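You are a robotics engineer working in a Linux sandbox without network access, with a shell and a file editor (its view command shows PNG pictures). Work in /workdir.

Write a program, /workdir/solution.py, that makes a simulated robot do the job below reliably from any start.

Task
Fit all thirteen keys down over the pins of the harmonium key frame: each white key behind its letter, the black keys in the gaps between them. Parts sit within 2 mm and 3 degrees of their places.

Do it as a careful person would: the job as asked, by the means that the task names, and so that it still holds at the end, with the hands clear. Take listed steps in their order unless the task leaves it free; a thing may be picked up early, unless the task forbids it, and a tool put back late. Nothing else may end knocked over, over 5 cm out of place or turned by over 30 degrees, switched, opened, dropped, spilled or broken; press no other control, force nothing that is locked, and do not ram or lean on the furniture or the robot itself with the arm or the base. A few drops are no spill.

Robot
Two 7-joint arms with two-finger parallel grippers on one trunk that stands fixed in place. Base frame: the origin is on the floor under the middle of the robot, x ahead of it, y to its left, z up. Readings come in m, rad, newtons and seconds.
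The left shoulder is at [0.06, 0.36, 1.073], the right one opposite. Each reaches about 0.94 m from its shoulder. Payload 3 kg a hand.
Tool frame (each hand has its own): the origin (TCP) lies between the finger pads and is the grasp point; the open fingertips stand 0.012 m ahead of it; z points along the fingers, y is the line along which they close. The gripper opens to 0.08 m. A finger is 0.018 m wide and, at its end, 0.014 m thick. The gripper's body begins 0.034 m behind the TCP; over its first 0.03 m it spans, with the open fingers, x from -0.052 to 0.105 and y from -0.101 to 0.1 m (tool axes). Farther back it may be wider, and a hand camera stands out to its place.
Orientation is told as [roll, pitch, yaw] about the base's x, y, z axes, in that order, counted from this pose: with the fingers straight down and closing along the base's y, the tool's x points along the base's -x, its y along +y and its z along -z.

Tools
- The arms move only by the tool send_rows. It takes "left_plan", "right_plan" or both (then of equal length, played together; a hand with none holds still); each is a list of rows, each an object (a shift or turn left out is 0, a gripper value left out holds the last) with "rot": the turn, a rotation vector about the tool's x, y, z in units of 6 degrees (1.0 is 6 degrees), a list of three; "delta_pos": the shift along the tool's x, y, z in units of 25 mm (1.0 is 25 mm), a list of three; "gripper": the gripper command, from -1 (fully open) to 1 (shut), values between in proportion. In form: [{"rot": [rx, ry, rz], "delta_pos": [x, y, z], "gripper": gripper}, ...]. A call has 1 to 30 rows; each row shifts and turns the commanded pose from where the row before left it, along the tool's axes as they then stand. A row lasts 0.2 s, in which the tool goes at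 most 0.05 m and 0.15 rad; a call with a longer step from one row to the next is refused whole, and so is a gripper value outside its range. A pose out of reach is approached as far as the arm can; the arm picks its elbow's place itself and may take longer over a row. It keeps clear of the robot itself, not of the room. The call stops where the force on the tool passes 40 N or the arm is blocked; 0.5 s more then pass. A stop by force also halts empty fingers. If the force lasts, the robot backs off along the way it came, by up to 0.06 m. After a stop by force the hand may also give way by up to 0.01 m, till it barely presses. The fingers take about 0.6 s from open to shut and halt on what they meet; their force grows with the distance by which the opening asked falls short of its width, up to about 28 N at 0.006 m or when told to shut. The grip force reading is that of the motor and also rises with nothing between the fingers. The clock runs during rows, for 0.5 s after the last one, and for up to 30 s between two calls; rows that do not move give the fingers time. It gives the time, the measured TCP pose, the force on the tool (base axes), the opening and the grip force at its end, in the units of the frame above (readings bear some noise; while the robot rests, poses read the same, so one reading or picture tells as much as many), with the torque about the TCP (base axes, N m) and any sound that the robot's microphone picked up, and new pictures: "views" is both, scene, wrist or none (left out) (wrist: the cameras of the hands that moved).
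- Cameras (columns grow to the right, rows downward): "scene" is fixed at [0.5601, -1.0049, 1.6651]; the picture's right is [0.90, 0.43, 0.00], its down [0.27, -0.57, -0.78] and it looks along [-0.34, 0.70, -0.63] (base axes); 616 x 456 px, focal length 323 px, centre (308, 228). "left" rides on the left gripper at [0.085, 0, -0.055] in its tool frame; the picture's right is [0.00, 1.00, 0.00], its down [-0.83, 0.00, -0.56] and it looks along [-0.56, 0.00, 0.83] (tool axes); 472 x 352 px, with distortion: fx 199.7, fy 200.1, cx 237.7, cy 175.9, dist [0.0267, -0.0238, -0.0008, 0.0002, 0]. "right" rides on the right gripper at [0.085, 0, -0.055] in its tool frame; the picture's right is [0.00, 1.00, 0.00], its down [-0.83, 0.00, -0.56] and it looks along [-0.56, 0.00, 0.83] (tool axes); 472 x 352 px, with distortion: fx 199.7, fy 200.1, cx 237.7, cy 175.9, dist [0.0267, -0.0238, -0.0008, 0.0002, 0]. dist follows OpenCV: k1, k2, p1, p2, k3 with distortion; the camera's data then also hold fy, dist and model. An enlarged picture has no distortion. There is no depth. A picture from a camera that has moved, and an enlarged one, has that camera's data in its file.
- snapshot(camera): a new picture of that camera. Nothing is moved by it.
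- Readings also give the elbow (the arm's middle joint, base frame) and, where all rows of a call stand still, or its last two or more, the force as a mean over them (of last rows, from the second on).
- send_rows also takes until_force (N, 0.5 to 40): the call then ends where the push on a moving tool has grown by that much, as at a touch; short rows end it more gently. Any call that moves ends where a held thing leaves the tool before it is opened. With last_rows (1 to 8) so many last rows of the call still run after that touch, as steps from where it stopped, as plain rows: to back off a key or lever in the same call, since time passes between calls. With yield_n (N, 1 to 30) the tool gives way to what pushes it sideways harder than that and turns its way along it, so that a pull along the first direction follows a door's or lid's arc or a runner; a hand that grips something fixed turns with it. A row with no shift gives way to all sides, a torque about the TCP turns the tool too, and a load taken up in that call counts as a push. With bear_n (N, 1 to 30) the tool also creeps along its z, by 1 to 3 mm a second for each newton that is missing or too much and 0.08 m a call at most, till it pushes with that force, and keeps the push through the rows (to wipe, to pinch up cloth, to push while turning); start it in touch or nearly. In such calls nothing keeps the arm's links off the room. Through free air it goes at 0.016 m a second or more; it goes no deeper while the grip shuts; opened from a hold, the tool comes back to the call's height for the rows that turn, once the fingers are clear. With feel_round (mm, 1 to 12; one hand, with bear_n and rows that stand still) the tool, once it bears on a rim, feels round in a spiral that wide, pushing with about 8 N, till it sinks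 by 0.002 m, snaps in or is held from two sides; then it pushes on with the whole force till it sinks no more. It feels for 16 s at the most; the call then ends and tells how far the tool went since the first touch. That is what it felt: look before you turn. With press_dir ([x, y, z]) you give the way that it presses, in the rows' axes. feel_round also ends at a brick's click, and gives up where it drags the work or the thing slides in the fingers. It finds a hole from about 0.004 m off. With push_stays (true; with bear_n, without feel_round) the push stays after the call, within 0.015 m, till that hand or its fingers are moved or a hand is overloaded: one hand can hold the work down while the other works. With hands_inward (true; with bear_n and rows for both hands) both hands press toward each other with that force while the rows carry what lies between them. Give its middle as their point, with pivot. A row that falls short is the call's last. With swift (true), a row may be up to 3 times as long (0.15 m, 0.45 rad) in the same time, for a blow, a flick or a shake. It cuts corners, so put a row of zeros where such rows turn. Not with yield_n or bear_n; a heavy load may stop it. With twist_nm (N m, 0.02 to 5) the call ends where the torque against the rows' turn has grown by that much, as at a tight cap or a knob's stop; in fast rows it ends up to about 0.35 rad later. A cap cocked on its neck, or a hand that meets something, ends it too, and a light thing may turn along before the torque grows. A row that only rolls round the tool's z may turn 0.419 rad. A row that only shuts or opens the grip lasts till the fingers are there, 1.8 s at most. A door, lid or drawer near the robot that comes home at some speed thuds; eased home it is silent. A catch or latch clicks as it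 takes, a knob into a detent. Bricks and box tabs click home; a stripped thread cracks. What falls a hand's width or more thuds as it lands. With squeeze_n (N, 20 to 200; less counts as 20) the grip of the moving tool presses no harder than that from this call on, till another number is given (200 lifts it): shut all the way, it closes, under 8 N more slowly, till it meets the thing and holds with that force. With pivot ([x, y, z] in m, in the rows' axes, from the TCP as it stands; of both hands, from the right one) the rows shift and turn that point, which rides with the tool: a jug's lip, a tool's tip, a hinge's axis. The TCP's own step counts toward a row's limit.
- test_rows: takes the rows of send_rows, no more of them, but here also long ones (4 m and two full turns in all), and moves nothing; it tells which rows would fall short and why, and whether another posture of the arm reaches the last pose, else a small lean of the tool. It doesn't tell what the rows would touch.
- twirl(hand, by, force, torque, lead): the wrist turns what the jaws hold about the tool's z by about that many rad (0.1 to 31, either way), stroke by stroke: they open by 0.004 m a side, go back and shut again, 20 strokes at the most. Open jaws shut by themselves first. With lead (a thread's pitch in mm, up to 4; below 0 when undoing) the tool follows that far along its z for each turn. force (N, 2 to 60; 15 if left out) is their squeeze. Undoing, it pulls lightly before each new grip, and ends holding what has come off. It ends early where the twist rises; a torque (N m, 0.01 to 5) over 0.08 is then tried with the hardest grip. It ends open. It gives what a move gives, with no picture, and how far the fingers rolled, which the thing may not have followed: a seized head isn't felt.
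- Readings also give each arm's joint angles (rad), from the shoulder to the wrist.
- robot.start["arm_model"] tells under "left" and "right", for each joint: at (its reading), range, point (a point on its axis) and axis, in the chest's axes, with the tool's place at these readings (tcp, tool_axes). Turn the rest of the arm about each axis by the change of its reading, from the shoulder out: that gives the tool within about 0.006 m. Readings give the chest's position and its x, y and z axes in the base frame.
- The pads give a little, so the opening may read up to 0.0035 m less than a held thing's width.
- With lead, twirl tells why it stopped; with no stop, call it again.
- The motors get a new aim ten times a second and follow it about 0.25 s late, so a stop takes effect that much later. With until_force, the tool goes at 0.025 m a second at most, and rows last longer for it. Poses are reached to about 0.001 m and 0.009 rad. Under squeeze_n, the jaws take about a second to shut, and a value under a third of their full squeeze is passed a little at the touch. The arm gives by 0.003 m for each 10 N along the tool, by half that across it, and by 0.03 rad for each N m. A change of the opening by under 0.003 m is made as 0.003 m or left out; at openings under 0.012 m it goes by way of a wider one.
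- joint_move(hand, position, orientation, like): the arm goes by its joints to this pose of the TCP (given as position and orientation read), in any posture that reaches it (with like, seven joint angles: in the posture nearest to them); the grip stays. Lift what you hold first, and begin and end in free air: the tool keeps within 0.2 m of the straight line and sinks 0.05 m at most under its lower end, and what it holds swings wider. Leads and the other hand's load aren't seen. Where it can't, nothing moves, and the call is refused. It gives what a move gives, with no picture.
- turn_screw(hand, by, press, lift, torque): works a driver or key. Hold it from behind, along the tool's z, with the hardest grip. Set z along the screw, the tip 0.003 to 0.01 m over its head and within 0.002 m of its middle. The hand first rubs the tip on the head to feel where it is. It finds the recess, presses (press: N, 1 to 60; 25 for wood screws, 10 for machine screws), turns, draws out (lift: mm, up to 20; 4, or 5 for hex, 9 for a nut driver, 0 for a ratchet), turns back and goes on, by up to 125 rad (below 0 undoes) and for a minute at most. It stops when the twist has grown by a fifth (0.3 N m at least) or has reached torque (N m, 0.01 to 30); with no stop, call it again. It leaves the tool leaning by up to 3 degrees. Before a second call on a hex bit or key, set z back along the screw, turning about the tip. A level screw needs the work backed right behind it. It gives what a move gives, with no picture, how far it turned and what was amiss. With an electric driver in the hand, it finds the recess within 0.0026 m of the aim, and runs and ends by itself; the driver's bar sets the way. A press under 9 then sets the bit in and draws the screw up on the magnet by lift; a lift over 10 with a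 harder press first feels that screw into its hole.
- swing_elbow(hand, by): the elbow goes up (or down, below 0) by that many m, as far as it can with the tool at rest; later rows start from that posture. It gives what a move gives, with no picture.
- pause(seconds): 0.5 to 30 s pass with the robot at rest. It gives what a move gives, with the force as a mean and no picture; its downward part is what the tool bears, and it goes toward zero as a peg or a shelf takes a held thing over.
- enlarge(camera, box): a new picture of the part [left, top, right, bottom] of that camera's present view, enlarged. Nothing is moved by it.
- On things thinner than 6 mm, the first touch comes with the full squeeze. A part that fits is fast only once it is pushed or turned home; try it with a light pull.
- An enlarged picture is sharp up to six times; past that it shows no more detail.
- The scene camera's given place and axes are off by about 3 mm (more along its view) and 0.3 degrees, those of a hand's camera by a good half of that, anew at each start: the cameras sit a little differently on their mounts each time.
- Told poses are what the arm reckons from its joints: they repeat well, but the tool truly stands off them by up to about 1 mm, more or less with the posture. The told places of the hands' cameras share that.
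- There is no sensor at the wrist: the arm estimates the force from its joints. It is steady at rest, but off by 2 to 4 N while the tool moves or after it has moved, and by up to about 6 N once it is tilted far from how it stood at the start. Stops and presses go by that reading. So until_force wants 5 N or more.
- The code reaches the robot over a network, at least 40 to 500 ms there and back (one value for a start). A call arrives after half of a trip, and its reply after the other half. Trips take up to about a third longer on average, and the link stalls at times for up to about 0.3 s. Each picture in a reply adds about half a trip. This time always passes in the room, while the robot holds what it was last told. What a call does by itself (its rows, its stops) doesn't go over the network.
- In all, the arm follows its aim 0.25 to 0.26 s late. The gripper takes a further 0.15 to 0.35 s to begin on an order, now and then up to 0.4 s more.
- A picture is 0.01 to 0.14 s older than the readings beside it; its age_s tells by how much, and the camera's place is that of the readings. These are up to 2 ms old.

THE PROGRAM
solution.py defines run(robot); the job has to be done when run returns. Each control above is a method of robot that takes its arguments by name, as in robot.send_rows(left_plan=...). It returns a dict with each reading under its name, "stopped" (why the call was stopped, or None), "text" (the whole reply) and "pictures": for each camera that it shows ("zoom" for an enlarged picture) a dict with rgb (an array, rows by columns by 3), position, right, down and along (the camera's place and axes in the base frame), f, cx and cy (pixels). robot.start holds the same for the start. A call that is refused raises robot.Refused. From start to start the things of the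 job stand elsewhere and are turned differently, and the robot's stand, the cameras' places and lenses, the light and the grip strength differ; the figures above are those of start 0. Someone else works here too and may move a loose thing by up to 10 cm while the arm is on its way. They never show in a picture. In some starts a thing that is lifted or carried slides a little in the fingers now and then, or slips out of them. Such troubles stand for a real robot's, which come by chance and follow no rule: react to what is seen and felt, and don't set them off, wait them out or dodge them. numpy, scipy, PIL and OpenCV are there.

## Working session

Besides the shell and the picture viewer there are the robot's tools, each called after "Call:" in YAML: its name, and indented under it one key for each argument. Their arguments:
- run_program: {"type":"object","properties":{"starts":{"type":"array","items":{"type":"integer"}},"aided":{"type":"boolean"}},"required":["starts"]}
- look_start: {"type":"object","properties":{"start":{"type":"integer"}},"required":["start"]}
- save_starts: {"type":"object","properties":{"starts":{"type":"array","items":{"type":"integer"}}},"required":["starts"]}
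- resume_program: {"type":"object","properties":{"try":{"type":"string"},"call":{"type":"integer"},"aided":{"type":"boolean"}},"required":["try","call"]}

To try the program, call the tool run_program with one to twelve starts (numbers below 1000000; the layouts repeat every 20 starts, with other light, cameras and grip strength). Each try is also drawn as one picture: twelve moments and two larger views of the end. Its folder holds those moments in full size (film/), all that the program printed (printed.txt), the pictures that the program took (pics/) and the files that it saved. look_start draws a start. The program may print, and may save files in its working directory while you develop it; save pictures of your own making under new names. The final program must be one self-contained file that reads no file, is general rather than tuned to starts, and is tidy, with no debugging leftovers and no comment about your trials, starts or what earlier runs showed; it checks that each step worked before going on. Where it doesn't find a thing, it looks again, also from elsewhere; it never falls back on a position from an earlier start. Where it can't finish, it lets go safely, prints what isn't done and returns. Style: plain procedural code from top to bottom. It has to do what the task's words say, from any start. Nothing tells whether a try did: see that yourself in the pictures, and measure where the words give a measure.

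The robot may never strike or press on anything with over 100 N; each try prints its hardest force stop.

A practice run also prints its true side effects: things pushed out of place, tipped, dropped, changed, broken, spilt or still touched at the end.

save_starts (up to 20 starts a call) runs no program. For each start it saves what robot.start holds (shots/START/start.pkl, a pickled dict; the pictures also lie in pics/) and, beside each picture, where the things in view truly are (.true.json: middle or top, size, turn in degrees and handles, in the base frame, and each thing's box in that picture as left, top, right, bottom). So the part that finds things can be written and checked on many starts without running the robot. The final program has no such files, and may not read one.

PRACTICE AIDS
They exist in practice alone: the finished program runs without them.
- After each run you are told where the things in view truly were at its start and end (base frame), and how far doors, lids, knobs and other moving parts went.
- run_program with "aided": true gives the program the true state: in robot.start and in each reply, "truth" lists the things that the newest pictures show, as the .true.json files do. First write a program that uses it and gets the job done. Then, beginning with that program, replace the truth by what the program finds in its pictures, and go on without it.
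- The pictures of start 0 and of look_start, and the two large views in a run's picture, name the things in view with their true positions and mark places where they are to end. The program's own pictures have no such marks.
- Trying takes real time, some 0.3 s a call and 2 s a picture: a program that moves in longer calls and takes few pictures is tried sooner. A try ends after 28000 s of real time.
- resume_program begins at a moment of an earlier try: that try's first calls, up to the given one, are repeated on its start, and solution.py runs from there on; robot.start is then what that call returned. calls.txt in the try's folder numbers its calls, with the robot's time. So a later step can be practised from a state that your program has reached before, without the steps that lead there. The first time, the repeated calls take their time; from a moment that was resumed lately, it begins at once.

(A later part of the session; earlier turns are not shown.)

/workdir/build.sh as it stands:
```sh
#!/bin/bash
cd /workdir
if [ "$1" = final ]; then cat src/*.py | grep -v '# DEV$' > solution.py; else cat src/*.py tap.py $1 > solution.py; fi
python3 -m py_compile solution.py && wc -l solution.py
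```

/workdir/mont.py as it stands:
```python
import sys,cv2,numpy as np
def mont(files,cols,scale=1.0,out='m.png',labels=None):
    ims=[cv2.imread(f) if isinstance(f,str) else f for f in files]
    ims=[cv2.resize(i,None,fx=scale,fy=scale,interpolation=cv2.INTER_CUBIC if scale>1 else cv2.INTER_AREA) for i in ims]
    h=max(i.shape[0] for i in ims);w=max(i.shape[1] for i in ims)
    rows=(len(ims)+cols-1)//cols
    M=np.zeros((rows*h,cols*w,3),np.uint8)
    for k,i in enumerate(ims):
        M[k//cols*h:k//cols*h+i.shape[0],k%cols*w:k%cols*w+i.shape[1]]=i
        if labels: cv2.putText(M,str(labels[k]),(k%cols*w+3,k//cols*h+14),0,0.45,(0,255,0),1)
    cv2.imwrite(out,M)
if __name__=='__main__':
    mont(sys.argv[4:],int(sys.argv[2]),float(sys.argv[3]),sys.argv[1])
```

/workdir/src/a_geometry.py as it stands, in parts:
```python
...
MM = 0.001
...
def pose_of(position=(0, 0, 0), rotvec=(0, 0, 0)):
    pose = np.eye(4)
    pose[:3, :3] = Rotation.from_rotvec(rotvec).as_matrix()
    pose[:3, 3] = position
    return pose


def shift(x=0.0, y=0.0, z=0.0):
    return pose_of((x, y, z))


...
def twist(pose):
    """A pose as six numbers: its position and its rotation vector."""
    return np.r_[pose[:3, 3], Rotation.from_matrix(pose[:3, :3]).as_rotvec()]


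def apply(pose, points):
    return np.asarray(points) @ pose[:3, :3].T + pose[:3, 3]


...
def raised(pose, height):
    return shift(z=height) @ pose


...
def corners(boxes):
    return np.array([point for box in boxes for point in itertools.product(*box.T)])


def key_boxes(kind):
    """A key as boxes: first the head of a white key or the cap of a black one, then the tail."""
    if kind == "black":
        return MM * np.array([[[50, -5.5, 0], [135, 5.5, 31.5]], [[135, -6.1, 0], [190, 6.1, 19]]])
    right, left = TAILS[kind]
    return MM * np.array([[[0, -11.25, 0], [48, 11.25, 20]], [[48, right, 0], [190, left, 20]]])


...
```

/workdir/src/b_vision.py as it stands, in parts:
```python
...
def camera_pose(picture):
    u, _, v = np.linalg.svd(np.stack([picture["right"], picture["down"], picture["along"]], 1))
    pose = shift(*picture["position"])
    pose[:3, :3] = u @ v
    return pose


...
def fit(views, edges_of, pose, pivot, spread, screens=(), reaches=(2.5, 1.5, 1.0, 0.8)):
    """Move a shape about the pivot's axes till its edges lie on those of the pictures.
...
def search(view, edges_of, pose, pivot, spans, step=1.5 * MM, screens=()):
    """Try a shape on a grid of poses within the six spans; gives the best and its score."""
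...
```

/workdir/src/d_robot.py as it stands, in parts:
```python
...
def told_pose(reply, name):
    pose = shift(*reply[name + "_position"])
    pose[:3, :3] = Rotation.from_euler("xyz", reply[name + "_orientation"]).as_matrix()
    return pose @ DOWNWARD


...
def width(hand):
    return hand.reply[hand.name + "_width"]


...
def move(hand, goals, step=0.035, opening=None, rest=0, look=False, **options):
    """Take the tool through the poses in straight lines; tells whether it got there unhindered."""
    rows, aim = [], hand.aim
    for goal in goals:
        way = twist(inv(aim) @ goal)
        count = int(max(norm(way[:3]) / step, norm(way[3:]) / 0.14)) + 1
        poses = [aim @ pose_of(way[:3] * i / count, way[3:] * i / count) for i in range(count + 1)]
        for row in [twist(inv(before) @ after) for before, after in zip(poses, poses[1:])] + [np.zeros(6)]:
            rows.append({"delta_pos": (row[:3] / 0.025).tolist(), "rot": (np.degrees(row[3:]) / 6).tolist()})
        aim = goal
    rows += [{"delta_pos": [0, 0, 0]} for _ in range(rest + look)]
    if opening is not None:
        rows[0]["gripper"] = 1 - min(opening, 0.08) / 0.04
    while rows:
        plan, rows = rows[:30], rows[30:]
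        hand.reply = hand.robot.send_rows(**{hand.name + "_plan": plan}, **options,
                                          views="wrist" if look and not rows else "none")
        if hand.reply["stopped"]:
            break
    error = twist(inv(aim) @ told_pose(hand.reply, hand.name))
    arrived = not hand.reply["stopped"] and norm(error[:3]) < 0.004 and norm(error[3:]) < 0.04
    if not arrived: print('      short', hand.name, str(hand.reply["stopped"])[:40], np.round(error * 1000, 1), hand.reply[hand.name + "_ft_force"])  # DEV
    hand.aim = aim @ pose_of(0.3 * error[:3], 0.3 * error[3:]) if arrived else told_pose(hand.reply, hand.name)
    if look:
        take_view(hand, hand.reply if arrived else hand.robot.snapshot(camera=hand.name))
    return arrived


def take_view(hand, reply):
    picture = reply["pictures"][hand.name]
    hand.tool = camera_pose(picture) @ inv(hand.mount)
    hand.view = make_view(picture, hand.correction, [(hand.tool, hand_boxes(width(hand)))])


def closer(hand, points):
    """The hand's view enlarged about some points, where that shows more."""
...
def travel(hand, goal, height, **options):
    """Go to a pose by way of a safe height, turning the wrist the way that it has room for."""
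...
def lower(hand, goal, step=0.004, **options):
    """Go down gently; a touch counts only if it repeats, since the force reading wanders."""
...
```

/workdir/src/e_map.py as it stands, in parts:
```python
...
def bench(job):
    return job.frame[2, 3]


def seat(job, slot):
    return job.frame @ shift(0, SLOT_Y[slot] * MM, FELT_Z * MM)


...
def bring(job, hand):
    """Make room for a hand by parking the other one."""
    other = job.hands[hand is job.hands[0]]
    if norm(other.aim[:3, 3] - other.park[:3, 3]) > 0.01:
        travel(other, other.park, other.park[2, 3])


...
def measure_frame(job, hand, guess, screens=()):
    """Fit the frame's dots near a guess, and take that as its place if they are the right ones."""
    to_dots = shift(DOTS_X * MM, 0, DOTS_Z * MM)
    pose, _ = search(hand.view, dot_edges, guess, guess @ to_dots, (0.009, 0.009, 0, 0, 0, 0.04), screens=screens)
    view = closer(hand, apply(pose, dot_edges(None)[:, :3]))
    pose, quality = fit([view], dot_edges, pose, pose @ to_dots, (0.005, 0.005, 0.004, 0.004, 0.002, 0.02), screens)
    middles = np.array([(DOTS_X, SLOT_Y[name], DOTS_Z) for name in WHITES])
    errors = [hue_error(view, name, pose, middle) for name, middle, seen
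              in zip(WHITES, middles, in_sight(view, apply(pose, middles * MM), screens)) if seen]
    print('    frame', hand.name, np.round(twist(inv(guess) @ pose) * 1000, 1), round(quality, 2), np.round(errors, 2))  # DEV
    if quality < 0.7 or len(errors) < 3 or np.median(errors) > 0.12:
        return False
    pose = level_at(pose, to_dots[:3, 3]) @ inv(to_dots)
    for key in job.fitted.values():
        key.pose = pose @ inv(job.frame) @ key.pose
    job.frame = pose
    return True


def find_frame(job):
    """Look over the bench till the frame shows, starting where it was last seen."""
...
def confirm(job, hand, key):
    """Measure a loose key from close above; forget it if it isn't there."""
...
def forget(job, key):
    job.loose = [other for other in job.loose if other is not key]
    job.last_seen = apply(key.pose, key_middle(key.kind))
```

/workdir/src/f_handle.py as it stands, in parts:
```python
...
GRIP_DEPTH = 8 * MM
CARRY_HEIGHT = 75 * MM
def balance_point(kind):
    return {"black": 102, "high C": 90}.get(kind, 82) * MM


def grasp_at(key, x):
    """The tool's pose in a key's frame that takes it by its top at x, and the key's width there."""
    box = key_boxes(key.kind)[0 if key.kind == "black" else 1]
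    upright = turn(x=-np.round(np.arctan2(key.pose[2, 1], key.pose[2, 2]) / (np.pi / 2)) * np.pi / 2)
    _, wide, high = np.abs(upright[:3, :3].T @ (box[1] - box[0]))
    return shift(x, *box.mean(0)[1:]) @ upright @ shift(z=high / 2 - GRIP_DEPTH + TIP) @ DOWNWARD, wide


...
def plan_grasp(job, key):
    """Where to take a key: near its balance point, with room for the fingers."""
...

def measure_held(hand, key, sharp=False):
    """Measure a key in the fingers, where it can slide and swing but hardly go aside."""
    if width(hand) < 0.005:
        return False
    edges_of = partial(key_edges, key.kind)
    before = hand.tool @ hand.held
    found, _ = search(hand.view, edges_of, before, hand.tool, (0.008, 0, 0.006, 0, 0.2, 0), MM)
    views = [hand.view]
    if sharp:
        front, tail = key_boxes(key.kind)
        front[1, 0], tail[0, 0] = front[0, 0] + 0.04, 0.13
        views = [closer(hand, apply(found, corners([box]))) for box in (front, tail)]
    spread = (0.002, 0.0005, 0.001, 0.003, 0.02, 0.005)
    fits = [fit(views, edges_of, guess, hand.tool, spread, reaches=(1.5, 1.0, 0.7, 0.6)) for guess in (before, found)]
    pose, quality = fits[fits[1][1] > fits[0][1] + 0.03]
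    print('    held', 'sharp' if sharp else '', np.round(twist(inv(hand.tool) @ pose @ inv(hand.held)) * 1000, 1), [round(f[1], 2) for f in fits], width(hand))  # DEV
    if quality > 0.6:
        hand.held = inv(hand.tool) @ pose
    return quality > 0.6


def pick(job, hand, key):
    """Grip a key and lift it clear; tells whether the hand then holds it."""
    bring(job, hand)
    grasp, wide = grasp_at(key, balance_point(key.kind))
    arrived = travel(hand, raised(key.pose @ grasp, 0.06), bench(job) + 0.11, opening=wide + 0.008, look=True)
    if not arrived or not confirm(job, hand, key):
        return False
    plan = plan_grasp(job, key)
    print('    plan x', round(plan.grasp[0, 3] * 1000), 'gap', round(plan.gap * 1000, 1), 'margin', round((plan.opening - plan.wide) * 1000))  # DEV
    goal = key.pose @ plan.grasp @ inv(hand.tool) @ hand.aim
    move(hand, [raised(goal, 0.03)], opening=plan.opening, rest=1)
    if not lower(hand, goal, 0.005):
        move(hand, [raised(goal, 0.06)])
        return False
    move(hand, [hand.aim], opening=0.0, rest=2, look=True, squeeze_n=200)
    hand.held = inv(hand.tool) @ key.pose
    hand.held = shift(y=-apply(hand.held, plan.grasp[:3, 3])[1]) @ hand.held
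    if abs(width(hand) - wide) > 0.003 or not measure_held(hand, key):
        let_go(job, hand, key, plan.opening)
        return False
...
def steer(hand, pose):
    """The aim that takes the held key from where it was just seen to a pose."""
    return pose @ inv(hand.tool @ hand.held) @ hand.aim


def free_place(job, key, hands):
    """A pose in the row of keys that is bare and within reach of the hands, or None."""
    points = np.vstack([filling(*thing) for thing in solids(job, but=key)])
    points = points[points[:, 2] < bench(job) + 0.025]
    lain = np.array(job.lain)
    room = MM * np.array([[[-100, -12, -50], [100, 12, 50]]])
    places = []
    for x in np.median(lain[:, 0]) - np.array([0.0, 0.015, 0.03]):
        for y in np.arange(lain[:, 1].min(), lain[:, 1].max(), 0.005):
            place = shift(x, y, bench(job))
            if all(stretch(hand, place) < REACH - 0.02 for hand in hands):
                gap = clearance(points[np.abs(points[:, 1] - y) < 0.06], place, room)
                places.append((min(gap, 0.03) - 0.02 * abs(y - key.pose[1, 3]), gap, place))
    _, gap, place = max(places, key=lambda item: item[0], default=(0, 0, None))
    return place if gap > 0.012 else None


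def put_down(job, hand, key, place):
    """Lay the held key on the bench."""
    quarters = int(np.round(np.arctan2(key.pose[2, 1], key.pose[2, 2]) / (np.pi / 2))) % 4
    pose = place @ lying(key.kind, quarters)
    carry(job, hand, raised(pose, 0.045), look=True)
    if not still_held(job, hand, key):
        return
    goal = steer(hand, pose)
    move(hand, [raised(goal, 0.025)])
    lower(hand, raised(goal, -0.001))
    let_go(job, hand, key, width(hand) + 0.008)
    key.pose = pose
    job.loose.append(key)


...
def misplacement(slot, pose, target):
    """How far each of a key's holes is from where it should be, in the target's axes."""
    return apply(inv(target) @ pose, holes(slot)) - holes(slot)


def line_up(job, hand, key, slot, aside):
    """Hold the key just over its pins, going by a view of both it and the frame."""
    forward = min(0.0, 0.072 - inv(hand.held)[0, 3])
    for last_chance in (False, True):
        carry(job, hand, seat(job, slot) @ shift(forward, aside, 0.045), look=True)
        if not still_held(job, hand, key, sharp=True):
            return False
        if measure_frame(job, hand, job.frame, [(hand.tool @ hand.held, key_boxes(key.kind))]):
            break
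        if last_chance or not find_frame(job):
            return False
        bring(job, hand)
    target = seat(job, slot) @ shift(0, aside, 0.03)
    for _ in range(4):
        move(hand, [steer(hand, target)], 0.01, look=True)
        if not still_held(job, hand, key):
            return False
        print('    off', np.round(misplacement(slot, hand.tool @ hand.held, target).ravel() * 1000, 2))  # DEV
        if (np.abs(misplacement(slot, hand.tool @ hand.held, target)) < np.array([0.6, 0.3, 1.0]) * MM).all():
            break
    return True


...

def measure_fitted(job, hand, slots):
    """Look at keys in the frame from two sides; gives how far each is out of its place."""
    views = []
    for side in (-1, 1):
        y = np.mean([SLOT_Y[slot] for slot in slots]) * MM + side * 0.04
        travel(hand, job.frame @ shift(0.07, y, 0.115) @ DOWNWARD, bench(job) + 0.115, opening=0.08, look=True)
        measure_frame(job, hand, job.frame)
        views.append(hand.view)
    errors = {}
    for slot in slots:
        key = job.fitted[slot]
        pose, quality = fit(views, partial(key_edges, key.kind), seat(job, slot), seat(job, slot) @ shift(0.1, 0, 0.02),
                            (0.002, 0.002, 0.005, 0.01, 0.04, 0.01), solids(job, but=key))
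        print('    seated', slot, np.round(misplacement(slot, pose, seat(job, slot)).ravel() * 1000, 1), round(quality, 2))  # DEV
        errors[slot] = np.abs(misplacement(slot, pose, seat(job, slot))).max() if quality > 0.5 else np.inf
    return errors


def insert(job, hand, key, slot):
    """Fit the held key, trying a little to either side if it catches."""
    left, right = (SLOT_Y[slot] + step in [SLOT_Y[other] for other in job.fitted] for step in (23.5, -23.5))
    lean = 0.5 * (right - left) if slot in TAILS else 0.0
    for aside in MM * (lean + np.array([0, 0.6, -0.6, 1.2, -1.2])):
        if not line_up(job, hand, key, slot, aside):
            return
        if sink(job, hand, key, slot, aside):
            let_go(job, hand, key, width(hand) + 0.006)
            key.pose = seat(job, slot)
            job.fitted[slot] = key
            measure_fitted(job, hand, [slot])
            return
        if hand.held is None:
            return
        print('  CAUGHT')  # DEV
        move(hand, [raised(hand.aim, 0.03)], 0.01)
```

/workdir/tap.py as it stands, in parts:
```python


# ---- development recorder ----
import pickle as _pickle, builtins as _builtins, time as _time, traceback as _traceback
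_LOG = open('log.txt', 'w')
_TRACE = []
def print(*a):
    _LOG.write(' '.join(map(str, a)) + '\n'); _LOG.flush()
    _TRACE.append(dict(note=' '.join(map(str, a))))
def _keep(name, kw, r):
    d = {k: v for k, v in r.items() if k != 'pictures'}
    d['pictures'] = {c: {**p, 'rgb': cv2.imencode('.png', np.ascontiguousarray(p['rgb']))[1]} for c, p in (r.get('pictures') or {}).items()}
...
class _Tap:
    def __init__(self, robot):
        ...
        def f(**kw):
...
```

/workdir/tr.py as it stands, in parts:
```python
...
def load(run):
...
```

```bash
cd /workdir && cat > t10.py <<'EOF'
from dev import *
import sys
T=load(sys.argv[1]); st=T[0]['reply']
cmd={h:told_pose(st,h) for h in('left','right')}
mount={h:inv(cmd[h])@camera_pose(st['pictures'][h]) for h in cmd}
n=0
for i,e in enumerate(T):
    if e.get('call')!='send_rows': continue
    h='left' if 'left_plan' in e['kw'] else 'right'; r=e['reply']; c0=cmd[h]
    for row in e['kw'][h+'_plan']: cmd[h]=cmd[h]@pose_of(np.array(row.get('delta_pos',[0,0,0]))*.025,np.radians(np.array(row.get('rot',[0,0,0]))*6))
    if r['stopped']: cmd[h]=told_pose(r,h)
    if h==sys.argv[2]:
        n+=1
        if int(sys.argv[3])<=n<int(sys.argv[4]):
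            cam=twist(inv(cmd[h])@camera_pose(r['pictures'][h])@inv(mount[h]))*1000 if h in r['pictures'] else ''
            print(i,len(e['kw'][h+'_plan']),'U' if 'until_force' in e['kw'] else ' ','d',np.round(twist(inv(c0)@cmd[h])[:3]*1000,1),'told',np.round(twist(inv(cmd[h])@told_pose(r,h))*1000,1),'cam',np.round(cam,1) if len(cam) else '')
EOF
python3 t10.py 010_start100 left 8 48
```

```text
111 8 U d [ 0.  0. 30.] told [ 0.7 -0.1 -0.6 -4.4 -3.2 -3.2] cam 
112 5   d [-0. -0.  0.] told [ 0.7 -0.  -0.7 -4.4 -1.2 -2.2] cam [ 0.5  0.2 -0.5 -3.1 -1.4 -2.7]
114 6   d [  0.6   0.2 -75. ] told [ 0.6 -0.2 -0.8 -4.4 -1.2 -4.2] cam [ 0.8 -0.3 -0.3 -3.3 -1.3 -2.9]
116 12   d [  16.7 -159.8    0.4] told [-0.2 -0.7 -0.5  2.5 -2.  -0.5] cam [ 0.3 -0.4 -0.5  4.5 -1.5  0.3]
121 4   d [-8.3 -0.8 16.9] told [ 0.5 -0.3 -0.9  0.3 -4.5 -2.1] cam [ 0.5 -0.3 -0.7  0.5 -3.5 -1.5]
124 7 U d [-0.2 -0.1 12.9] told [ 0.7 -0.5 -0.2  0.3  0.8 -2.1] cam [ 0.8 -0.5  0.2  1.1  1.1 -1.3]
127 5 U d [-0.5  0.2  6.3] told [ 0.2 -0.7 -0.6  0.9  3.1 -0.7] cam [ 0.3 -0.7 -0.2  1.5  2.9  0.1]
130 5   d [-0.  0.  0.] told [ 0.2 -0.8 -0.6  0.9  3.1 -0.7] cam 
131 3   d [  0.3   0.2 -50. ] told [ 0.7 -0.5 -0.8  0.9  3.1 -0.7] cam 
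132 8   d [ 12.5 -42.3  -3.4] told [ 0.8 -0.  -0.7  0.3 -2.4 -4.1] cam [ 0.6 -0.2 -0.3  1.7 -0.8 -2.7]
135 9   d [-0.6 79.6  0.1] told [ 0.6 -0.7 -0.7  0.3 -3.6 -5. ] cam [ 1.  -0.6 -0.5  1.5 -1.9 -4. ]
140 19   d [-87.3 426.2  30.4] told [ 1.4 -0.5 -0.3  0.6 -0.1  2.2] cam [ 1.4 -0.2  0.3  1.  -0.1  3.8]
143 3   d [-2.6  1.3 31.3] told [ 1.2 -0.3  0.1  1.1 -2.3 -1. ] cam 
144 7 U d [ 0.1  0.1 29.8] told [ 1.2 -0.5  0.1  1.2 -2.8 -0.9] cam 
145 5   d [0. 0. 0.] told [ 1.3 -0.5  0.   1.2 -2.8 -0.9] cam [ 1.4 -0.2  0.3  1.6 -0.8 -0.1]
147 6   d [  0.1   0.  -75. ] told [ 1.  -0.3  0.6  1.2 -0.8 -0.9] cam [ 0.9 -0.1  0.7  1.7 -0.5 -0.3]
149 21   d [ 199.6 -400.3    2.1] told [ 0.5 -1.1  0.2 -1.5 -2.2 -4.8] cam [ 0.6 -1.2  0.1 -0.1 -1.2 -4.8]
154 4   d [-10.    0.4  15.5] told [ 0.5 -0.7  0.  -2.1  1.8  0.3] cam [ 0.3 -0.7  0.3 -0.6  1.8  0.8]
157 3   d [ 0.4 -0.3 -0.5] told [-0.  -0.6 -0.5  6.3 -1.4 -2.5] cam [-0.  -0.5 -0.3  6.5 -0.7 -1.7]
160 3   d [ 0.5 -0.1  0.4] told [ 0.4 -0.9  0.2  4.6 -0.4 -5.2] cam [ 0.4 -0.9  0.7  6.1 -0.2 -4.2]
163 3   d [-0.5  0.4 -0.8] told [-0.1 -0.9  0.4  4.1  0.8 -7.6] cam [-0.  -0.7  0.6  5.5  1.2 -6.8]
166 7 U d [ 0.4 -0.2 13. ] told [ 0.4 -0.4  0.   3.7  1.9 -1.3] cam [ 0.3 -0.1  0.3  5.5  2.6 -0.4]
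169 5 U d [-0.4 -0.7  7.4] told [ 0.7 -0.3  0.2  0.8 -3.7 -0.8] cam [ 0.7 -0.2  0.4  0.6 -2.8 -0.5]
172 5   d [ 0. -0.  0.] told [ 0.7 -0.3  0.2  0.8 -3.7 -0.8] cam 
173 3   d [ -0.2   0.2 -50. ] told [ 0.3 -0.2 -0.1  0.8 -3.7 -0.8] cam 
174 8   d [ 11.8 -45.5  -4.4] told [ 0.8 -0.1  0.2  1.6 -0.3 -6.2] cam [ 0.8 -0.3  0.3  3.1 -0.6 -4.9]
177 9   d [-0.3 79.8  0. ] told [ 0.8  0.1  0.1  1.6  0.3 -7.9] cam [ 0.8  0.   0.4  3.3  0.1 -6.8]
182 15   d [-32.5 294.2  30.4] told [ 1.2 -0.4 -0.1  2.  -2.3 -0.7] cam [ 1.2 -0.4  0.1  3.2 -0.7 -0.3]
185 3   d [-0.7  1.8 31.8] told [ 1.  -0.3 -0.4 -3.4 -2.2 -4. ] cam 
186 8 U d [ 0.1 -0.  30.2] told [ 0.8 -0.4 -0.5 -4.9 -2.5 -4.2] cam 
187 5   d [0. 0. 0.] told [ 0.9 -0.4 -0.5 -4.9 -2.5 -4.2] cam [ 0.9 -0.2 -0.4 -4.3 -2.2 -4.1]
189 6   d [  0.3   0.3 -75. ] told [ 1.4 -0.5 -0.7 -4.9 -2.5 -4.2] cam [ 1.6 -0.6 -0.5 -4.5 -2.1 -4. ]
191 17   d [  44.7 -315.     0.4] told [ 0.7 -0.4 -0.7  2.7 -5.5 -3.3] cam [ 0.5 -0.3  0.   3.8 -5.  -3.6]
197 4   d [-10.   -0.5  16.5] told [ 0.7 -0.1 -0.5  2.7 -1.1 -5.7] cam [ 0.8 -0.  -0.1  3.3 -0.  -4.4]
200 7 U d [-0.2 -0.2 12.6] told [ 0.9 -0.3 -0.6  2.3  1.6 -4.8] cam [ 0.7 -0.1 -0.7  2.9  2.7 -3.1]
203 5 U d [0.1 0.1 7.6] told [ 0.7 -0.7 -0.2 -1.1 -4.4 -1.9] cam [ 0.6 -0.3  0.1 -1.7 -3.1 -1.8]
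206 5   d [ 0. -0.  0.] told [ 0.7 -0.7 -0.3 -3.1 -4.4 -1.9] cam 
207 3   d [ -0.1   0.5 -50. ] told [ 0.6 -0.4 -0.  -1.1 -4.4 -1.9] cam 
208 8   d [ 11.5 -35.4  -4.4] told [ 0.6 -0.2 -0.5 -0.9 -3.4 -5.2] cam [ 0.5 -0.2 -0.1  0.4 -3.2 -4. ]
211 9   d [ 0.1 79.6  0.2] told [ 0.6 -0.5 -0.7 -0.9 -3.4 -6.5] cam [ 0.5 -0.4 -0.5  0.2 -3.6 -5. ]
```

```bash
cd /workdir && ls -la runs/010_start100 | head -20; ls runs/010_start100/pics | head -5; ls runs/010_start100/film | head -20; head -c 600 runs/010_start100/printed.txt; du -sh runs; df -h /workdir | tail -1
```

```text
total 53716
drwxr-xr-x  4 agent agent     4096 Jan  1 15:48 .
drwxr-xr-x 27 agent agent     4096 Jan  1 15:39 ..
-rw-r--r--  1 agent agent     5907 Jan  1  1970 calls.txt
drwxr-xr-x  2 agent agent     4096 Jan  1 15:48 film
-rw-r--r--  1 agent agent  1915916 Jan  1  1970 film.png
-rw-r--r--  1 agent agent    15797 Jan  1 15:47 log.txt
drwxr-xr-x  2 agent agent    20480 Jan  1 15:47 pics
-rw-r--r--  1 agent agent        0 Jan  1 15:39 printed.txt
-rw-r--r--  1 agent agent    49323 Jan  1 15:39 solution.py
-rw-r--r--  1 agent agent 52977169 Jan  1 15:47 trace.pkl
000_left.json
000_left.png
000_right.json
000_right.png
000_scene.json
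00_0s.png
01_29s.png
02_59s.png
03_80s.png
04_105s.png
05_137s.png
06_175s.png
07_224s.png
08_280s.png
09_347s.png
10_431s.png
11_533s.png
1.3G	runs
/dev/vda        252G  2.7G   79G   4% /
```

View /workdir/runs/010_start100/film.png

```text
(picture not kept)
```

```bash
cd /workdir && python3 - <<'EOF'
import re
s=open('src/d_robot.py').read()
a=s.index("    error = twist(inv(aim) @ told_pose"); b=s.index("def take_view")
s=s[:a]+'''    error = twist(inv(aim) @ told_pose(hand.reply, hand.name))
    arrived = not hand.reply["stopped"] and norm(error[:3]) < 0.004 and norm(error[3:]) < 0.04
    if not arrived: print('      short', hand.name, str(hand.reply["stopped"])[:70], np.round(error * 1000, 1), hand.reply[hand.name + "_ft_force"])  # DEV
    if look:
        take_view(hand, hand.reply if arrived else hand.robot.snapshot(camera=hand.name))
        # Each move ends a little off at random, so the aim follows the seen pose only in part.
        error = twist(inv(aim) @ hand.tool) * min(0.8, 0.35 + 4 * norm(aim[:3, 3] - hand.aim[:3, 3]))
        aim = aim @ pose_of(error[:3], error[3:])
    hand.aim = aim if arrived else told_pose(hand.reply, hand.name)
    return arrived


'''+s[b:]
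open('src/d_robot.py','w').write(s)

s=open('src/f_handle.py').read()
a=s.index("def measure_held"); b=s.index("def free_place")
s=s[:a]+'''def measure_held(hand, key, sharp=False):
    """A key's pose in the fingers, or None.  It can slide and swing there, but hardly go aside."""
    edges_of = partial(key_edges, key.kind)
    before = hand.tool @ hand.held
    found, _ = search(hand.view, edges_of, before, hand.tool, (0.008, 0, 0.006, 0, 0.2, 0), MM)
    views = [hand.view]
    if sharp:
        front, tail = key_boxes(key.kind)
        front[1, 0], tail[0, 0] = front[0, 0] + 0.04, 0.13
        views = [closer(hand, apply(found, corners([box]))) for box in (front, tail)]
    aside = np.array([0.0005, 0.002, 0.004]) if sharp else np.full(3, 1e-4)
    spread = (0.002, aside[0], 0.001, aside[1], 0.02, aside[2])
    fits = [fit(views, edges_of, guess, hand.tool, spread, reaches=(1.5, 1.0, 0.7, 0.6)) for guess in (before, found)]
    pose, quality = fits[fits[1][1] > fits[0][1] + 0.03]
    print('    held', 'sharp' if sharp else '', np.round(twist(inv(hand.tool) @ pose @ inv(hand.held)) * 1000, 1), [round(f[1], 2) for f in fits], width(hand))  # DEV
    return inv(hand.tool) @ pose if quality > 0.6 else None


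def still_held(job, hand):
    """Whether the key is still in the fingers; if not, it is searched for below them."""
    if width(hand) > 0.005:
        return True
    print('  SLIPPED OUT', np.round(hand.aim[:3, 3], 3))  # DEV
    job.last_seen, hand.held = hand.aim[:3, 3], None
    move(hand, [raised(hand.aim, 0.06)], rest=4)
    return False


def follow_held(job, hand, key, sharp=False):
    """Bring the key's pose in the fingers up to date; tells whether it is there and was seen."""
    held = measure_held(hand, key, sharp) if still_held(job, hand) else None
    if held is not None:
        hand.held = held
    return held is not None


def let_go(hand, opening):
    move(hand, [hand.aim], opening=opening, rest=3)
    hand.held = None
    move(hand, [raised(hand.aim, 0.05)])


def pick(job, hand, key):
    """Grip a key and lift it clear; tells whether the hand then holds it."""
    bring(job, hand)
    grasp, wide = grasp_at(key, balance_point(key.kind))
    arrived = travel(hand, raised(key.pose @ grasp, 0.06), bench(job) + 0.11, opening=wide + 0.008, look=True)
    if not arrived or not confirm(job, hand, key):
        return False
    plan = plan_grasp(job, key)
    print('    plan x', round(plan.grasp[0, 3] * 1000), 'gap', round(plan.gap * 1000, 1), 'margin', round((plan.opening - plan.wide) * 1000))  # DEV
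    goal = key.pose @ plan.grasp
    move(hand, [raised(goal, 0.03)], opening=plan.opening, rest=1)
    if not lower(hand, goal, 0.005):
        move(hand, [raised(goal, 0.06)])
        return False
    move(hand, [hand.aim], opening=0.0, rest=2, look=True, squeeze_n=200)
    x, _, z = apply(inv(hand.tool) @ goal, (0, 0, 0))
    hand.held = shift(x, 0, z) @ inv(plan.grasp)
    if abs(width(hand) - wide) > 0.003 or not follow_held(job, hand, key):
        print('  BAD GRIP', width(hand))  # DEV
        let_go(hand, plan.opening)
        return False
    forget(job, key)
    move(hand, [raised(hand.aim, CARRY_HEIGHT)], 0.02, look=True)
    follow_held(job, hand, key)
    return hand.held is not None


def carry(job, hand, pose):
    """Bring the held key to a pose, over all that stands on the bench, and look at it."""
    goal = pose @ inv(hand.held)
    return travel(hand, goal, bench(job) + CARRY_HEIGHT + goal[2, 3] - pose[2, 3], step=0.03, look=True)


'''+s[b:]
s=s.replace('''    carry(job, hand, raised(pose, 0.045), look=True)
    if not still_held(job, hand, key):
        return
    goal = steer(hand, pose)
''','''    carry(job, hand, raised(pose, 0.045))
    follow_held(job, hand, key)
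    if hand.held is None:
        return
    goal = pose @ inv(hand.held)
''').replace("    let_go(job, hand, key, width(hand) + 0.008)","    let_go(hand, width(hand) + 0.008)")
a=s.index("def line_up"); b=s.index("def measure_fitted")
s=s[:a]+'''def line_up(job, hand, key, slot):
    """Hold the key over its place, and measure both it and the frame in one view."""
    forward = min(0.0, 0.072 - inv(hand.held)[0, 3])
    for last_chance in (False, True):
        arrived = carry(job, hand, seat(job, slot) @ shift(forward, 0, 0.045))
        if not follow_held(job, hand, key, sharp=True) or not arrived:
            return False
        if measure_frame(job, hand, job.frame, [(hand.tool @ hand.held, key_boxes(key.kind))]):
            return True
        if last_chance or not find_frame(job):
            return False
        bring(job, hand)


def sink(job, hand, key, slot, aside):
    """Lower the key till both pins are in it; False if it catches or moves in the fingers."""
    for height in (0.03, 0.017, GRIP_DEPTH + 0.002):
        goal = seat(job, slot) @ shift(0, aside, height) @ inv(hand.held)
        free = lower(hand, goal, 0.003, look=True) if height < 0.03 else move(hand, [goal], 0.01, look=True)
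        held = measure_held(hand, key) if still_held(job, hand) else None
        if held is not None: print('    at', np.round(misplacement(slot, hand.tool @ hand.held, seat(job, slot)).ravel() * 1000, 2), free)  # DEV
        if not free or held is None or np.abs(misplacement(slot, held, hand.held)).max() > 0.0025:
            return False
    return True


'''+s[b:]
s=s.replace("np.array([0, 0.6, -0.6, 1.2, -1.2])","np.array([0, 0, 0.6, -0.6, 1.2, -1.2])").replace("line_up(job, hand, key, slot, aside)","line_up(job, hand, key, slot)").replace("let_go(job, hand, key, width(hand) + 0.006)","let_go(hand, width(hand) + 0.006)")
open('src/f_handle.py','w').write(s)
s=open('src/e_map.py').read()
s=s.replace("round(quality, 2), np.round(errors, 2))","round(quality, 2), np.round(np.median(errors), 2))")
open('src/e_map.py','w').write(s)
EOF
cat > summ.py <<'EOF'
import sys,glob,re,numpy as np
for d in sorted(glob.glob('/workdir/runs/%s_start*'%sys.argv[1])):
    L=open(d+'/log.txt').read().split('\n'); print('==',d.split('/')[-1],sum(l.startswith('STEP') for l in L),'steps',L[-2][:100]); step=''
    for l in L:
        bad=False
        if l.startswith('STEP'): step=l; bad=l.split()[-3]!=l.split()[-4] or 'None' in l
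        nums=lambda:np.array(re.findall(r'-?\d+\.\d*',l.split('[')[1].split(']')[0]),float)
        w=l.split()
        if not w: continue
        if w[0]=='pads': bad=float(w[-1])<0.85
        if w[0]=='confirm': bad=float(w[-2])<0.85 or np.abs(nums()[:3]).max()>6
        if w[0]=='plan': bad=float(w[4])<2
        if w[0]=='held': n=nums(); bad=max(map(float,l.split('[')[2].split(']')[0].split(',')))<0.7 or np.abs(n[:3]).max()>2.5 or abs(n[4])>15 or abs(n[1])>0.8
        if w[0]=='frame': bad=float(w[-2])<0.85 or np.abs(nums()[:3]).max()>3.5
        if w[0]=='seated': bad=float(w[-1])<0.75 or np.abs(nums()).max()>2
        if w[0]=='short': bad='as much as' not in l or len(sys.argv)>2
        if w[0]=='spotted': bad=bool(step)
        if w[0].isupper() and w[0]!='STEP' or 'Error' in l or 'File' in l: bad=True
        if bad:
            if step and step.strip(): print(' ',step); step=' '
            if not l.startswith('STEP'): print(re.sub(r'(?<=\S) +',' ',l)[:170])
EOF
./build.sh
```

```text
1040 solution.py
```

Call:
run_program:
  starts: [102,103,104,108,109,17]

```text
start 102: the program ran to its end; ended at 1329 s after 638 calls; force stops 0; side effects: none; picture: runs/011_start102/film.png
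truly, at the start (base frame, m): harmonium key frame middle [0.721, -0.149, 0.826], turned -90.0 degrees; white low c key middle [0.693, -0.4, 0.81], turned -86.0 degrees; black key middle [0.75, 0.049, 0.816], turned -90.0 degrees; white d key middle [0.705, -0.554, 0.81], turned -87.0 degrees; black key middle [0.711, -0.343, 0.816], turned -87.0 degrees; white e key middle [0.736, 0.205, 0.81], turned -91.0 degrees; white f key middle [0.697, 0.309, 0.81], turned 84.0 degrees; black key middle [0.818, 0.245, 0.816], turned -88.0 degrees; white g key middle [0.775, 0.009, 0.81], turned -86.0 degrees; black key middle [0.759, -0.493, 0.816], turned -91.0 degrees; white a key middle [0.704, -0.293, 0.81], turned -90.0 degrees; black key middle [0.77, 0.145, 0.816], turned -70.0 degrees; white b key middle [0.73, -0.452, 0.81], turned -87.0 degrees; white high c key middle [0.719, 0.087, 0.81], turned -91.0 degrees; music box lid middle [0.967, -0.105, 0.882], turned to -0.0 degrees (shut 0.0, open 100.0)
truly, at the end (base frame, m): harmonium key frame middle [0.721, -0.149, 0.826], turned -90.0 degrees; white low c key middle [0.693, -0.4, 0.81], turned -86.0 degrees; black key middle [0.7, 0.044, 0.816], turned -90.0 degrees; white d key middle [0.705, -0.554, 0.81], turned -87.0 degrees; black key middle [0.711, -0.343, 0.816], turned -87.0 degrees; white e key middle [0.736, 0.205, 0.81], turned -91.0 degrees; white f key middle [0.697, 0.309, 0.81], turned 84.0 degrees; black key middle [0.818, 0.245, 0.816], turned -88.0 degrees; white g key middle [0.775, 0.009, 0.81], turned -86.0 degrees; black key middle [0.759, -0.493, 0.816], turned -91.0 degrees; white a key middle [0.729, -0.184, 0.837], turned -90.0 degrees; black key middle [0.771, 0.151, 0.816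], turned -73.0 degrees; white b key middle [0.729, -0.208, 0.837], turned -90.0 degrees; white high c key middle [0.715, 0.082, 0.81], turned -92.0 degrees
truly, parts that move: music box lid turns from 0 (shut) to 100 (open) degrees: -0 at the start, -0 to -0 on the way, -0 at the end; lighter trigger slides from 0 (shut) to 3 (open) mm: -0 at the start, -0 to -0 on the way, -0 at the end; typewriter stop key slides from 0 (shut) to 12 (open) mm: -0 at the start, -0 to -0 on the way, -0 at the end; typewriter comma key slides from 0 (shut) to 12 (open) mm: -0 at the start, -0 to -0 on the way, -0 at the end; typewriter space bar slides from 0 (shut) to 10 (open) mm: -0 at the start, -0 to -0 on the way, -0 at the end; typewriter M key slides from 0 (shut) to 12 (open) mm: -0 at the start, -0 to -0 on the way, -0 at the end; music box crank turns from 0 (shut) to 360 (open) degrees: -0 at the start, -0 to -0 on the way, -0 at the end

start 103: the program ran to its end; ended at 1565 s after 704 calls; force stops 7, the hardest at 69 N; side effects: none; picture: runs/011_start103/film.png
truly, at the start (base frame, m): harmonium key frame middle [0.686, 0.054, 0.826], turned -87.0 degrees; white low c key middle [0.663, -0.188, 0.81], turned -89.0 degrees; black key middle [0.701, 0.249, 0.816], turned -90.0 degrees; white d key middle [0.667, -0.345, 0.81], turned -95.0 degrees; black key middle [0.677, -0.138, 0.816], turned -90.0 degrees; white e key middle [0.757, 0.392, 0.81], turned -97.0 degrees; white f key middle [0.664, 0.499, 0.81], turned -99.0 degrees; black key middle [0.635, 0.448, 0.816], turned -93.0 degrees; white g key middle [0.643, 0.209, 0.81], turned -93.0 degrees; black key middle [0.698, -0.301, 0.816], turned -90.0 degrees; white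 a key middle [0.667, -0.104, 0.81], turned -90.0 degrees; black key middle [0.75, 0.337, 0.816], turned -89.0 degrees; white b key middle [0.656, -0.254, 0.81], turned -91.0 degrees; white high c key middle [0.719, 0.29, 0.81], turned -87.0 degrees; lighter trigger middle [0.825, -0.252, 0.83], slid to -0.0 (shut 0.0, open 0.003); long gas lighter middle [0.825, -0.284, 0.812], turned -90.0 degrees
truly, at the end (base frame, m): harmonium key frame middle [0.704, 0.172, 0.826], turned -89.0 degrees; white low c key middle [0.635, -0.131, 0.811], turned -81.0 degrees; black key middle [0.703, 0.287, 0.816], turned -89.0 degrees; white d key middle [0.711, 0.231, 0.837], turned -89.0 degrees; black key middle [0.635, -0.345, 0.816], turned -90.0 degrees; white e key middle [0.711, 0.207, 0.837], turned -89.0 degrees; white f key middle [0.712, 0.184, 0.837], turned -89.0 degrees; black key middle [0.635, 0.448, 0.816], turned -93.0 degrees; white g key middle [0.713, 0.16, 0.837], turned -89.0 degrees; black key middle [0.698, -0.301, 0.816], turned -90.0 degrees; white a key middle [0.713, 0.137, 0.837], turned -89.0 degrees; black key middle [0.75, 0.337, 0.816], turned -89.0 degrees; white b key middle [0.713, 0.113, 0.837], turned -89.0 degrees; white high c key middle [0.713, 0.09, 0.837], turned -89.0 degrees
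truly, parts that move: lighter trigger slides from 0 (shut) to 3 (open) mm: -0 at the start, -0 to -0 on the way, -0 at the end; music box lid turns from 0 (shut) to 100 (open) degrees: -0 at the start, -0 to -0 on the way, -0 at the end; typewriter stop key slides from 0 (shut) to 12 (open) mm: -0 at the start, -0 to -0 on the way, -0 at the end; typewriter comma key slides from 0 (shut) to 12 (open) mm: -0 at the start, -0 to -0 on the way, -0 at the end; typewriter space bar slides from 0 (shut) to 10 (open) mm: -0 at the start, -0 to -0 on the way, -0 at the end; typewriter M key slides from 0 (shut) to 12 (open) mm: -0 at the start, -0 to -0 on the way, -0 at the end; typewriter V key slides from 0 (shut) to 12 (open) mm: -0 at the start, -0 to -0 on the way, -0 at the end; typewriter C key slides from 0 (shut) to 12 (open) mm: -0 at the start, -0 to -0 on the way, -0 at the end

start 104: the program ran to its end; ended at 634 s after 296 calls; force stops 0; side effects: none; picture: runs/011_start104/film.png
truly, at the start (base frame, m): harmonium key frame middle [0.655, 0.008, 0.826], turned -88.0 degrees; white low c key middle [0.697, -0.248, 0.81], turned -85.0 degrees; black key middle [0.779, 0.199, 0.816], turned -84.0 degrees; white d key middle [0.654, -0.398, 0.81], turned -98.0 degrees; black key middle [0.669, -0.203, 0.816], turned -87.0 degrees; white e key middle [0.675, 0.345, 0.81], turned -81.0 degrees; white f key middle [0.78, 0.469, 0.81], turned -117.0 degrees; black key middle [0.695, 0.394, 0.816], turned -90.0 degrees; white g key middle [0.707, 0.154, 0.81], turned -90.0 degrees; black key middle [0.698, -0.351, 0.816], turned -90.0 degrees; white a key middle [0.692, -0.148, 0.81], turned -93.0 degrees; black key middle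 [0.675, 0.282, 0.816], turned -92.0 degrees; white b key middle [0.657, -0.31, 0.81], turned -85.0 degrees; white high c key middle [0.695, 0.245, 0.81], turned -90.0 degrees; music box lid middle [0.917, 0.045, 0.882], turned to -0.0 degrees (shut 0.0, open 100.0); lighter trigger middle [0.825, -0.302, 0.83], slid to -0.0 (shut 0.0, open 0.003)
truly, at the end (base frame, m): harmonium key frame middle [0.655, 0.008, 0.826], turned -88.0 degrees; white low c key middle [0.661, 0.09, 0.837], turned -88.0 degrees; black key middle [0.689, 0.013, 0.843], turned -88.0 degrees; white d key middle [0.661, 0.067, 0.837], turned -88.0 degrees; black key middle [0.69, -0.042, 0.843], turned -88.0 degrees; white e key middle [0.663, 0.043, 0.837], turned -88.0 degrees; white f key middle [0.663, 0.02, 0.837], turned -88.0 degrees; black key middle [0.687, 0.053, 0.843], turned -88.0 degrees; white g key middle [0.663, -0.004, 0.837], turned -88.0 degrees; black key middle [0.69, -0.014, 0.843], turned -88.0 degrees; white a key middle [0.665, -0.027, 0.837], turned -88.0 degrees; black key middle [0.686, 0.082, 0.843], turned -88.0 degrees; white b key middle [0.666, -0.051, 0.837], turned -88.0 degrees; white high c key middle [0.666, -0.074, 0.837], turned -88.0 degrees
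truly, parts that move: music box lid turns from 0 (shut) to 100 (open) degrees: -0 at the start, -0 to -0 on the way, -0 at the end; lighter trigger slides from 0 (shut) to 3 (open) mm: -0 at the start, -0 to -0 on the way, -0 at the end; typewriter stop key slides from 0 (shut) to 12 (open) mm: -0 at the start, -0 to -0 on the way, -0 at the end; typewriter comma key slides from 0 (shut) to 12 (open) mm: -0 at the start, -0 to -0 on the way, -0 at the end; typewriter space bar slides from 0 (shut) to 10 (open) mm: -0 at the start, -0 to -0 on the way, -0 at the end; typewriter M key slides from 0 (shut) to 12 (open) mm: -0 at the start, -0 to -0 on the way, -0 at the end; music box crank turns from 0 (shut) to 360 (open) degrees: -0 at the start, -0 to -0 on the way, -0 at the end; typewriter C key slides from 0 (shut) to 12 (open) mm: -0 at the start, -0 to -0 on the way, -0 at the end

start 108: the program ran to its end; ended at 1242 s after 607 calls; force stops 0; side effects: octave d on the floor; picture: runs/011_start108/film.png
truly, at the start (base frame, m): harmonium key frame middle [0.639, -0.059, 0.826], turned 93.0 degrees; white low c key middle [0.581, -0.312, 0.81], turned -89.0 degrees; black key middle [0.623, 0.139, 0.816], turned -90.0 degrees; white d key middle [0.638, -0.443, 0.81], turned -93.0 degrees; black key middle [0.605, -0.264, 0.816], turned -88.0 degrees; white e key middle [0.597, 0.295, 0.81], turned -86.0 degrees; white f key middle [0.697, 0.422, 0.81], turned -103.0 degrees; black key middle [0.657, 0.343, 0.816], turned -95.0 degrees; white g key middle [0.612, 0.102, 0.81], turned -89.0 degrees; black key middle [0.673, -0.4, 0.816], turned -88.0 degrees; white a key middle [0.63, -0.206, 0.81], turned -92.0 degrees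; black key middle [0.648, 0.235, 0.816], turned -93.0 degrees; white b key middle [0.633, -0.363, 0.81], turned -91.0 degrees; white high c key middle [0.663, 0.196, 0.81], turned -89.0 degrees; music box lid middle [0.867, -0.005, 0.882], turned to -0.0 degrees (shut 0.0, open 100.0); walnut music box middle [0.87, -0.005, 0.837], turned -90.0 degrees
truly, at the end (base frame, m): harmonium key frame middle [0.613, -0.094, 0.826], turned 103.0 degrees; white low c key middle [0.63, -0.304, 0.81], turned -90.0 degrees; black key middle [0.623, 0.139, 0.816], turned -90.0 degrees; white d key middle [0.081, -0.306, 0.013], turned -25.0 degrees; black key middle [0.631, 0.095, 0.816], turned -90.0 degrees; white e key middle [0.63, 0.286, 0.81], turned -90.0 degrees; white f key middle [0.715, 0.489, 0.81], turned 82.0 degrees; black key middle [0.657, 0.343, 0.816], turned -95.0 degrees; white g key middle [0.604, -0.084, 0.837], turned 103.0 degrees; black key middle [0.673, -0.4, 0.816], turned -88.0 degrees; white a key middle [0.63, -0.232, 0.81], turned -176.0 degrees; black key middle [0.648, 0.235, 0.816], turned -93.0 degrees; white b key middle [0.601, -0.359, 0.81], turned -90.0 degrees; white high c key middle [0.588, -0.016, 0.837], turned 103.0 degrees; typewriter R key middle [0.934, 0.411, 0.872], slid to -0.0 (shut 0.0, open 0.012); typewriter F key middle [0.908, 0.402, 0.86], slid to -0.0 (shut 0.0, open 0.012)
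truly, parts that move: music box lid turns from 0 (shut) to 100 (open) degrees: -0 at the start, -0 to -0 on the way, -0 at the end; lighter trigger slides from 0 (shut) to 3 (open) mm: -0 at the start, -0 to -0 on the way, -0 at the end; typewriter stop key slides from 0 (shut) to 12 (open) mm: -0 at the start, -0 to -0 on the way, -0 at the end; typewriter space bar slides from 0 (shut) to 10 (open) mm: -0 at the start, -0 to -0 on the way, -0 at the end; typewriter M key slides from 0 (shut) to 12 (open) mm: -0 at the start, -0 to -0 on the way, -0 at the end; typewriter comma key slides from 0 (shut) to 12 (open) mm: -0 at the start, -0 to -0 on the way, -0 at the end; typewriter C key slides from 0 (shut) to 12 (open) mm: -0 at the start, -0 to -0 on the way, -0 at the end; typewriter F key slides from 0 (shut) to 12 (open) mm: -0 at the start, -0 to -0 on the way, -0 at the end

start 109: the program ran to its end; ended at 506 s after 274 calls; force stops 0; side effects: none; picture: runs/011_start109/film.png
truly, at the start (base frame, m): harmonium key frame middle [0.622, -0.103, 0.826], turned -97.0 degrees; white low c key middle [0.612, -0.347, 0.81], turned -96.0 degrees; black key middle [0.617, 0.11, 0.816], turned -97.0 degrees; white d key middle [0.613, -0.492, 0.81], turned -94.0 degrees; black key middle [0.649, -0.301, 0.816], turned -91.0 degrees; white e key middle [0.615, 0.244, 0.81], turned -83.0 degrees; white f key middle [0.675, 0.374, 0.81], turned -78.0 degrees; black key middle [0.675, 0.314, 0.816], turned -97.0 degrees; white g key middle [0.638, 0.052, 0.81], turned -86.0 degrees; black key middle [0.648, -0.451, 0.816], turned -90.0 degrees; white a key middle [0.593, -0.265, 0.81], turned -91.0 degrees; black key middle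 [0.646, 0.197, 0.816], turned -90.0 degrees; white b key middle [0.585, -0.411, 0.81], turned -86.0 degrees; white high c key middle [0.716, 0.165, 0.81], turned -90.0 degrees; lighter trigger middle [0.775, -0.402, 0.83], slid to -0.0 (shut 0.0, open 0.003); long gas lighter middle [0.775, -0.434, 0.812], turned -90.0 degrees
truly, at the end (base frame, m): harmonium key frame middle [0.623, -0.103, 0.826], turned -97.0 degrees; white low c key middle [0.641, -0.022, 0.837], turned -97.0 degrees; black key middle [0.664, -0.034, 0.843], turned -97.0 degrees; white d key middle [0.638, -0.045, 0.837], turned -97.0 degrees; black key middle [0.649, -0.157, 0.843], turned -97.0 degrees; white e key middle [0.634, -0.068, 0.837], turned -97.0 degrees; white f key middle [0.631, -0.092, 0.837], turned -97.0 degrees; black key middle [0.656, -0.103, 0.843], turned -97.0 degrees; white g key middle [0.629, -0.115, 0.837], turned -97.0 degrees; black key middle [0.653, -0.13, 0.843], turned -97.0 degrees; white a key middle [0.626, -0.139, 0.837], turned -97.0 degrees; black key middle [0.661, -0.062, 0.843], turned -97.0 degrees; white b key middle [0.624, -0.162, 0.837], turned -97.0 degrees; white high c key middle [0.62, -0.185, 0.837], turned -97.0 degrees; lighter trigger middle [0.775, -0.402, 0.83], slid to -0.0 (shut 0.0, open 0.003); long gas lighter middle [0.775, -0.434, 0.812], turned -90.0 degrees
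truly, parts that move: lighter trigger slides from 0 (shut) to 3 (open) mm: -0 at the start, -0 to -0 on the way, -0 at the end; music box lid turns from 0 (shut) to 100 (open) degrees: -0 at the start, -0 to -0 on the way, -0 at the end; typewriter stop key slides from 0 (shut) to 12 (open) mm: -0 at the start, -0 to -0 on the way, -0 at the end; typewriter comma key slides from 0 (shut) to 12 (open) mm: -0 at the start, -0 to -0 on the way, -0 at the end; typewriter space bar slides from 0 (shut) to 10 (open) mm: -0 at the start, -0 to -0 on the way, -0 at the end; typewriter M key slides from 0 (shut) to 12 (open) mm: -0 at the start, -0 to -0 on the way, -0 at the end; music box crank turns from 0 (shut) to 360 (open) degrees: -0 at the start, -0 to -0 on the way, -0 at the end; typewriter C key slides from 0 (shut) to 12 (open) mm: -0 at the start, -0 to -0 on the way, -0 at the end

start 17: the program ran to its end; ended at 514 s after 265 calls; force stops 0; side effects: none; picture: runs/011_start17/film.png
truly, at the start (base frame, m): harmonium key frame middle [0.61, -0.049, 0.826], turned -88.0 degrees; white low c key middle [0.611, -0.299, 0.81], turned -86.0 degrees; black key middle [0.673, 0.149, 0.816], turned -92.0 degrees; white d key middle [0.613, -0.454, 0.81], turned -86.0 degrees; black key middle [0.649, -0.251, 0.816], turned -91.0 degrees; white e key middle [0.702, 0.299, 0.81], turned -86.0 degrees; white f key middle [0.651, 0.442, 0.81], turned -61.0 degrees; black key middle [0.626, 0.359, 0.816], turned -89.0 degrees; white g key middle [0.632, 0.098, 0.81], turned -86.0 degrees; black key middle [0.608, -0.409, 0.816], turned -95.0 degrees; white a key middle [0.585, -0.202, 0.81], turned -83.0 degrees; black key middle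 [0.647, 0.247, 0.816], turned -90.0 degrees; white b key middle [0.604, -0.353, 0.81], turned -95.0 degrees; white high c key middle [0.673, 0.203, 0.81], turned -96.0 degrees; music box lid middle [0.867, -0.005, 0.882], turned to -0.0 degrees (shut 0.0, open 100.0)
truly, at the end (base frame, m): harmonium key frame middle [0.61, -0.05, 0.826], turned -88.0 degrees; white low c key middle [0.615, 0.033, 0.837], turned -88.0 degrees; black key middle [0.641, 0.025, 0.843], turned -88.0 degrees; white d key middle [0.616, 0.01, 0.837], turned -88.0 degrees; black key middle [0.646, -0.099, 0.843], turned -88.0 degrees; white e key middle [0.617, -0.014, 0.837], turned -88.0 degrees; white f key middle [0.618, -0.038, 0.837], turned -88.0 degrees; black key middle [0.644, -0.044, 0.843], turned -88.0 degrees; white g key middle [0.619, -0.061, 0.837], turned -88.0 degrees; black key middle [0.645, -0.072, 0.843], turned -87.0 degrees; white a key middle [0.62, -0.085, 0.837], turned -88.0 degrees; black key middle [0.642, -0.004, 0.843], turned -88.0 degrees; white b key middle [0.621, -0.108, 0.837], turned -88.0 degrees; white high c key middle [0.621, -0.131, 0.837], turned -88.0 degrees; lighter trigger middle [0.775, -0.352, 0.83], slid to -0.0 (shut 0.0, open 0.003); long gas lighter middle [0.775, -0.384, 0.812], turned -90.0 degrees
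truly, parts that move: music box lid turns from 0 (shut) to 100 (open) degrees: -0 at the start, -0 to -0 on the way, -0 at the end; lighter trigger slides from 0 (shut) to 3 (open) mm: -0 at the start, -0 to -0 on the way, -0 at the end; typewriter stop key slides from 0 (shut) to 12 (open) mm: -0 at the start, -0 to -0 on the way, -0 at the end; typewriter comma key slides from 0 (shut) to 12 (open) mm: -0 at the start, -0 to -0 on the way, -0 at the end; typewriter space bar slides from 0 (shut) to 10 (open) mm: -0 at the start, -0 to -0 on the way, -0 at the end; typewriter M key slides from 0 (shut) to 12 (open) mm: -0 at the start, -0 to -0 on the way, -0 at the end; music box crank turns from 0 (shut) to 360 (open) degrees: -0 at the start, -0 to -0 on the way, -0 at the end; typewriter C key slides from 0 (shut) to 12 (open) mm: -0 at the start, -0 to -0 on the way, -0 at the end
```

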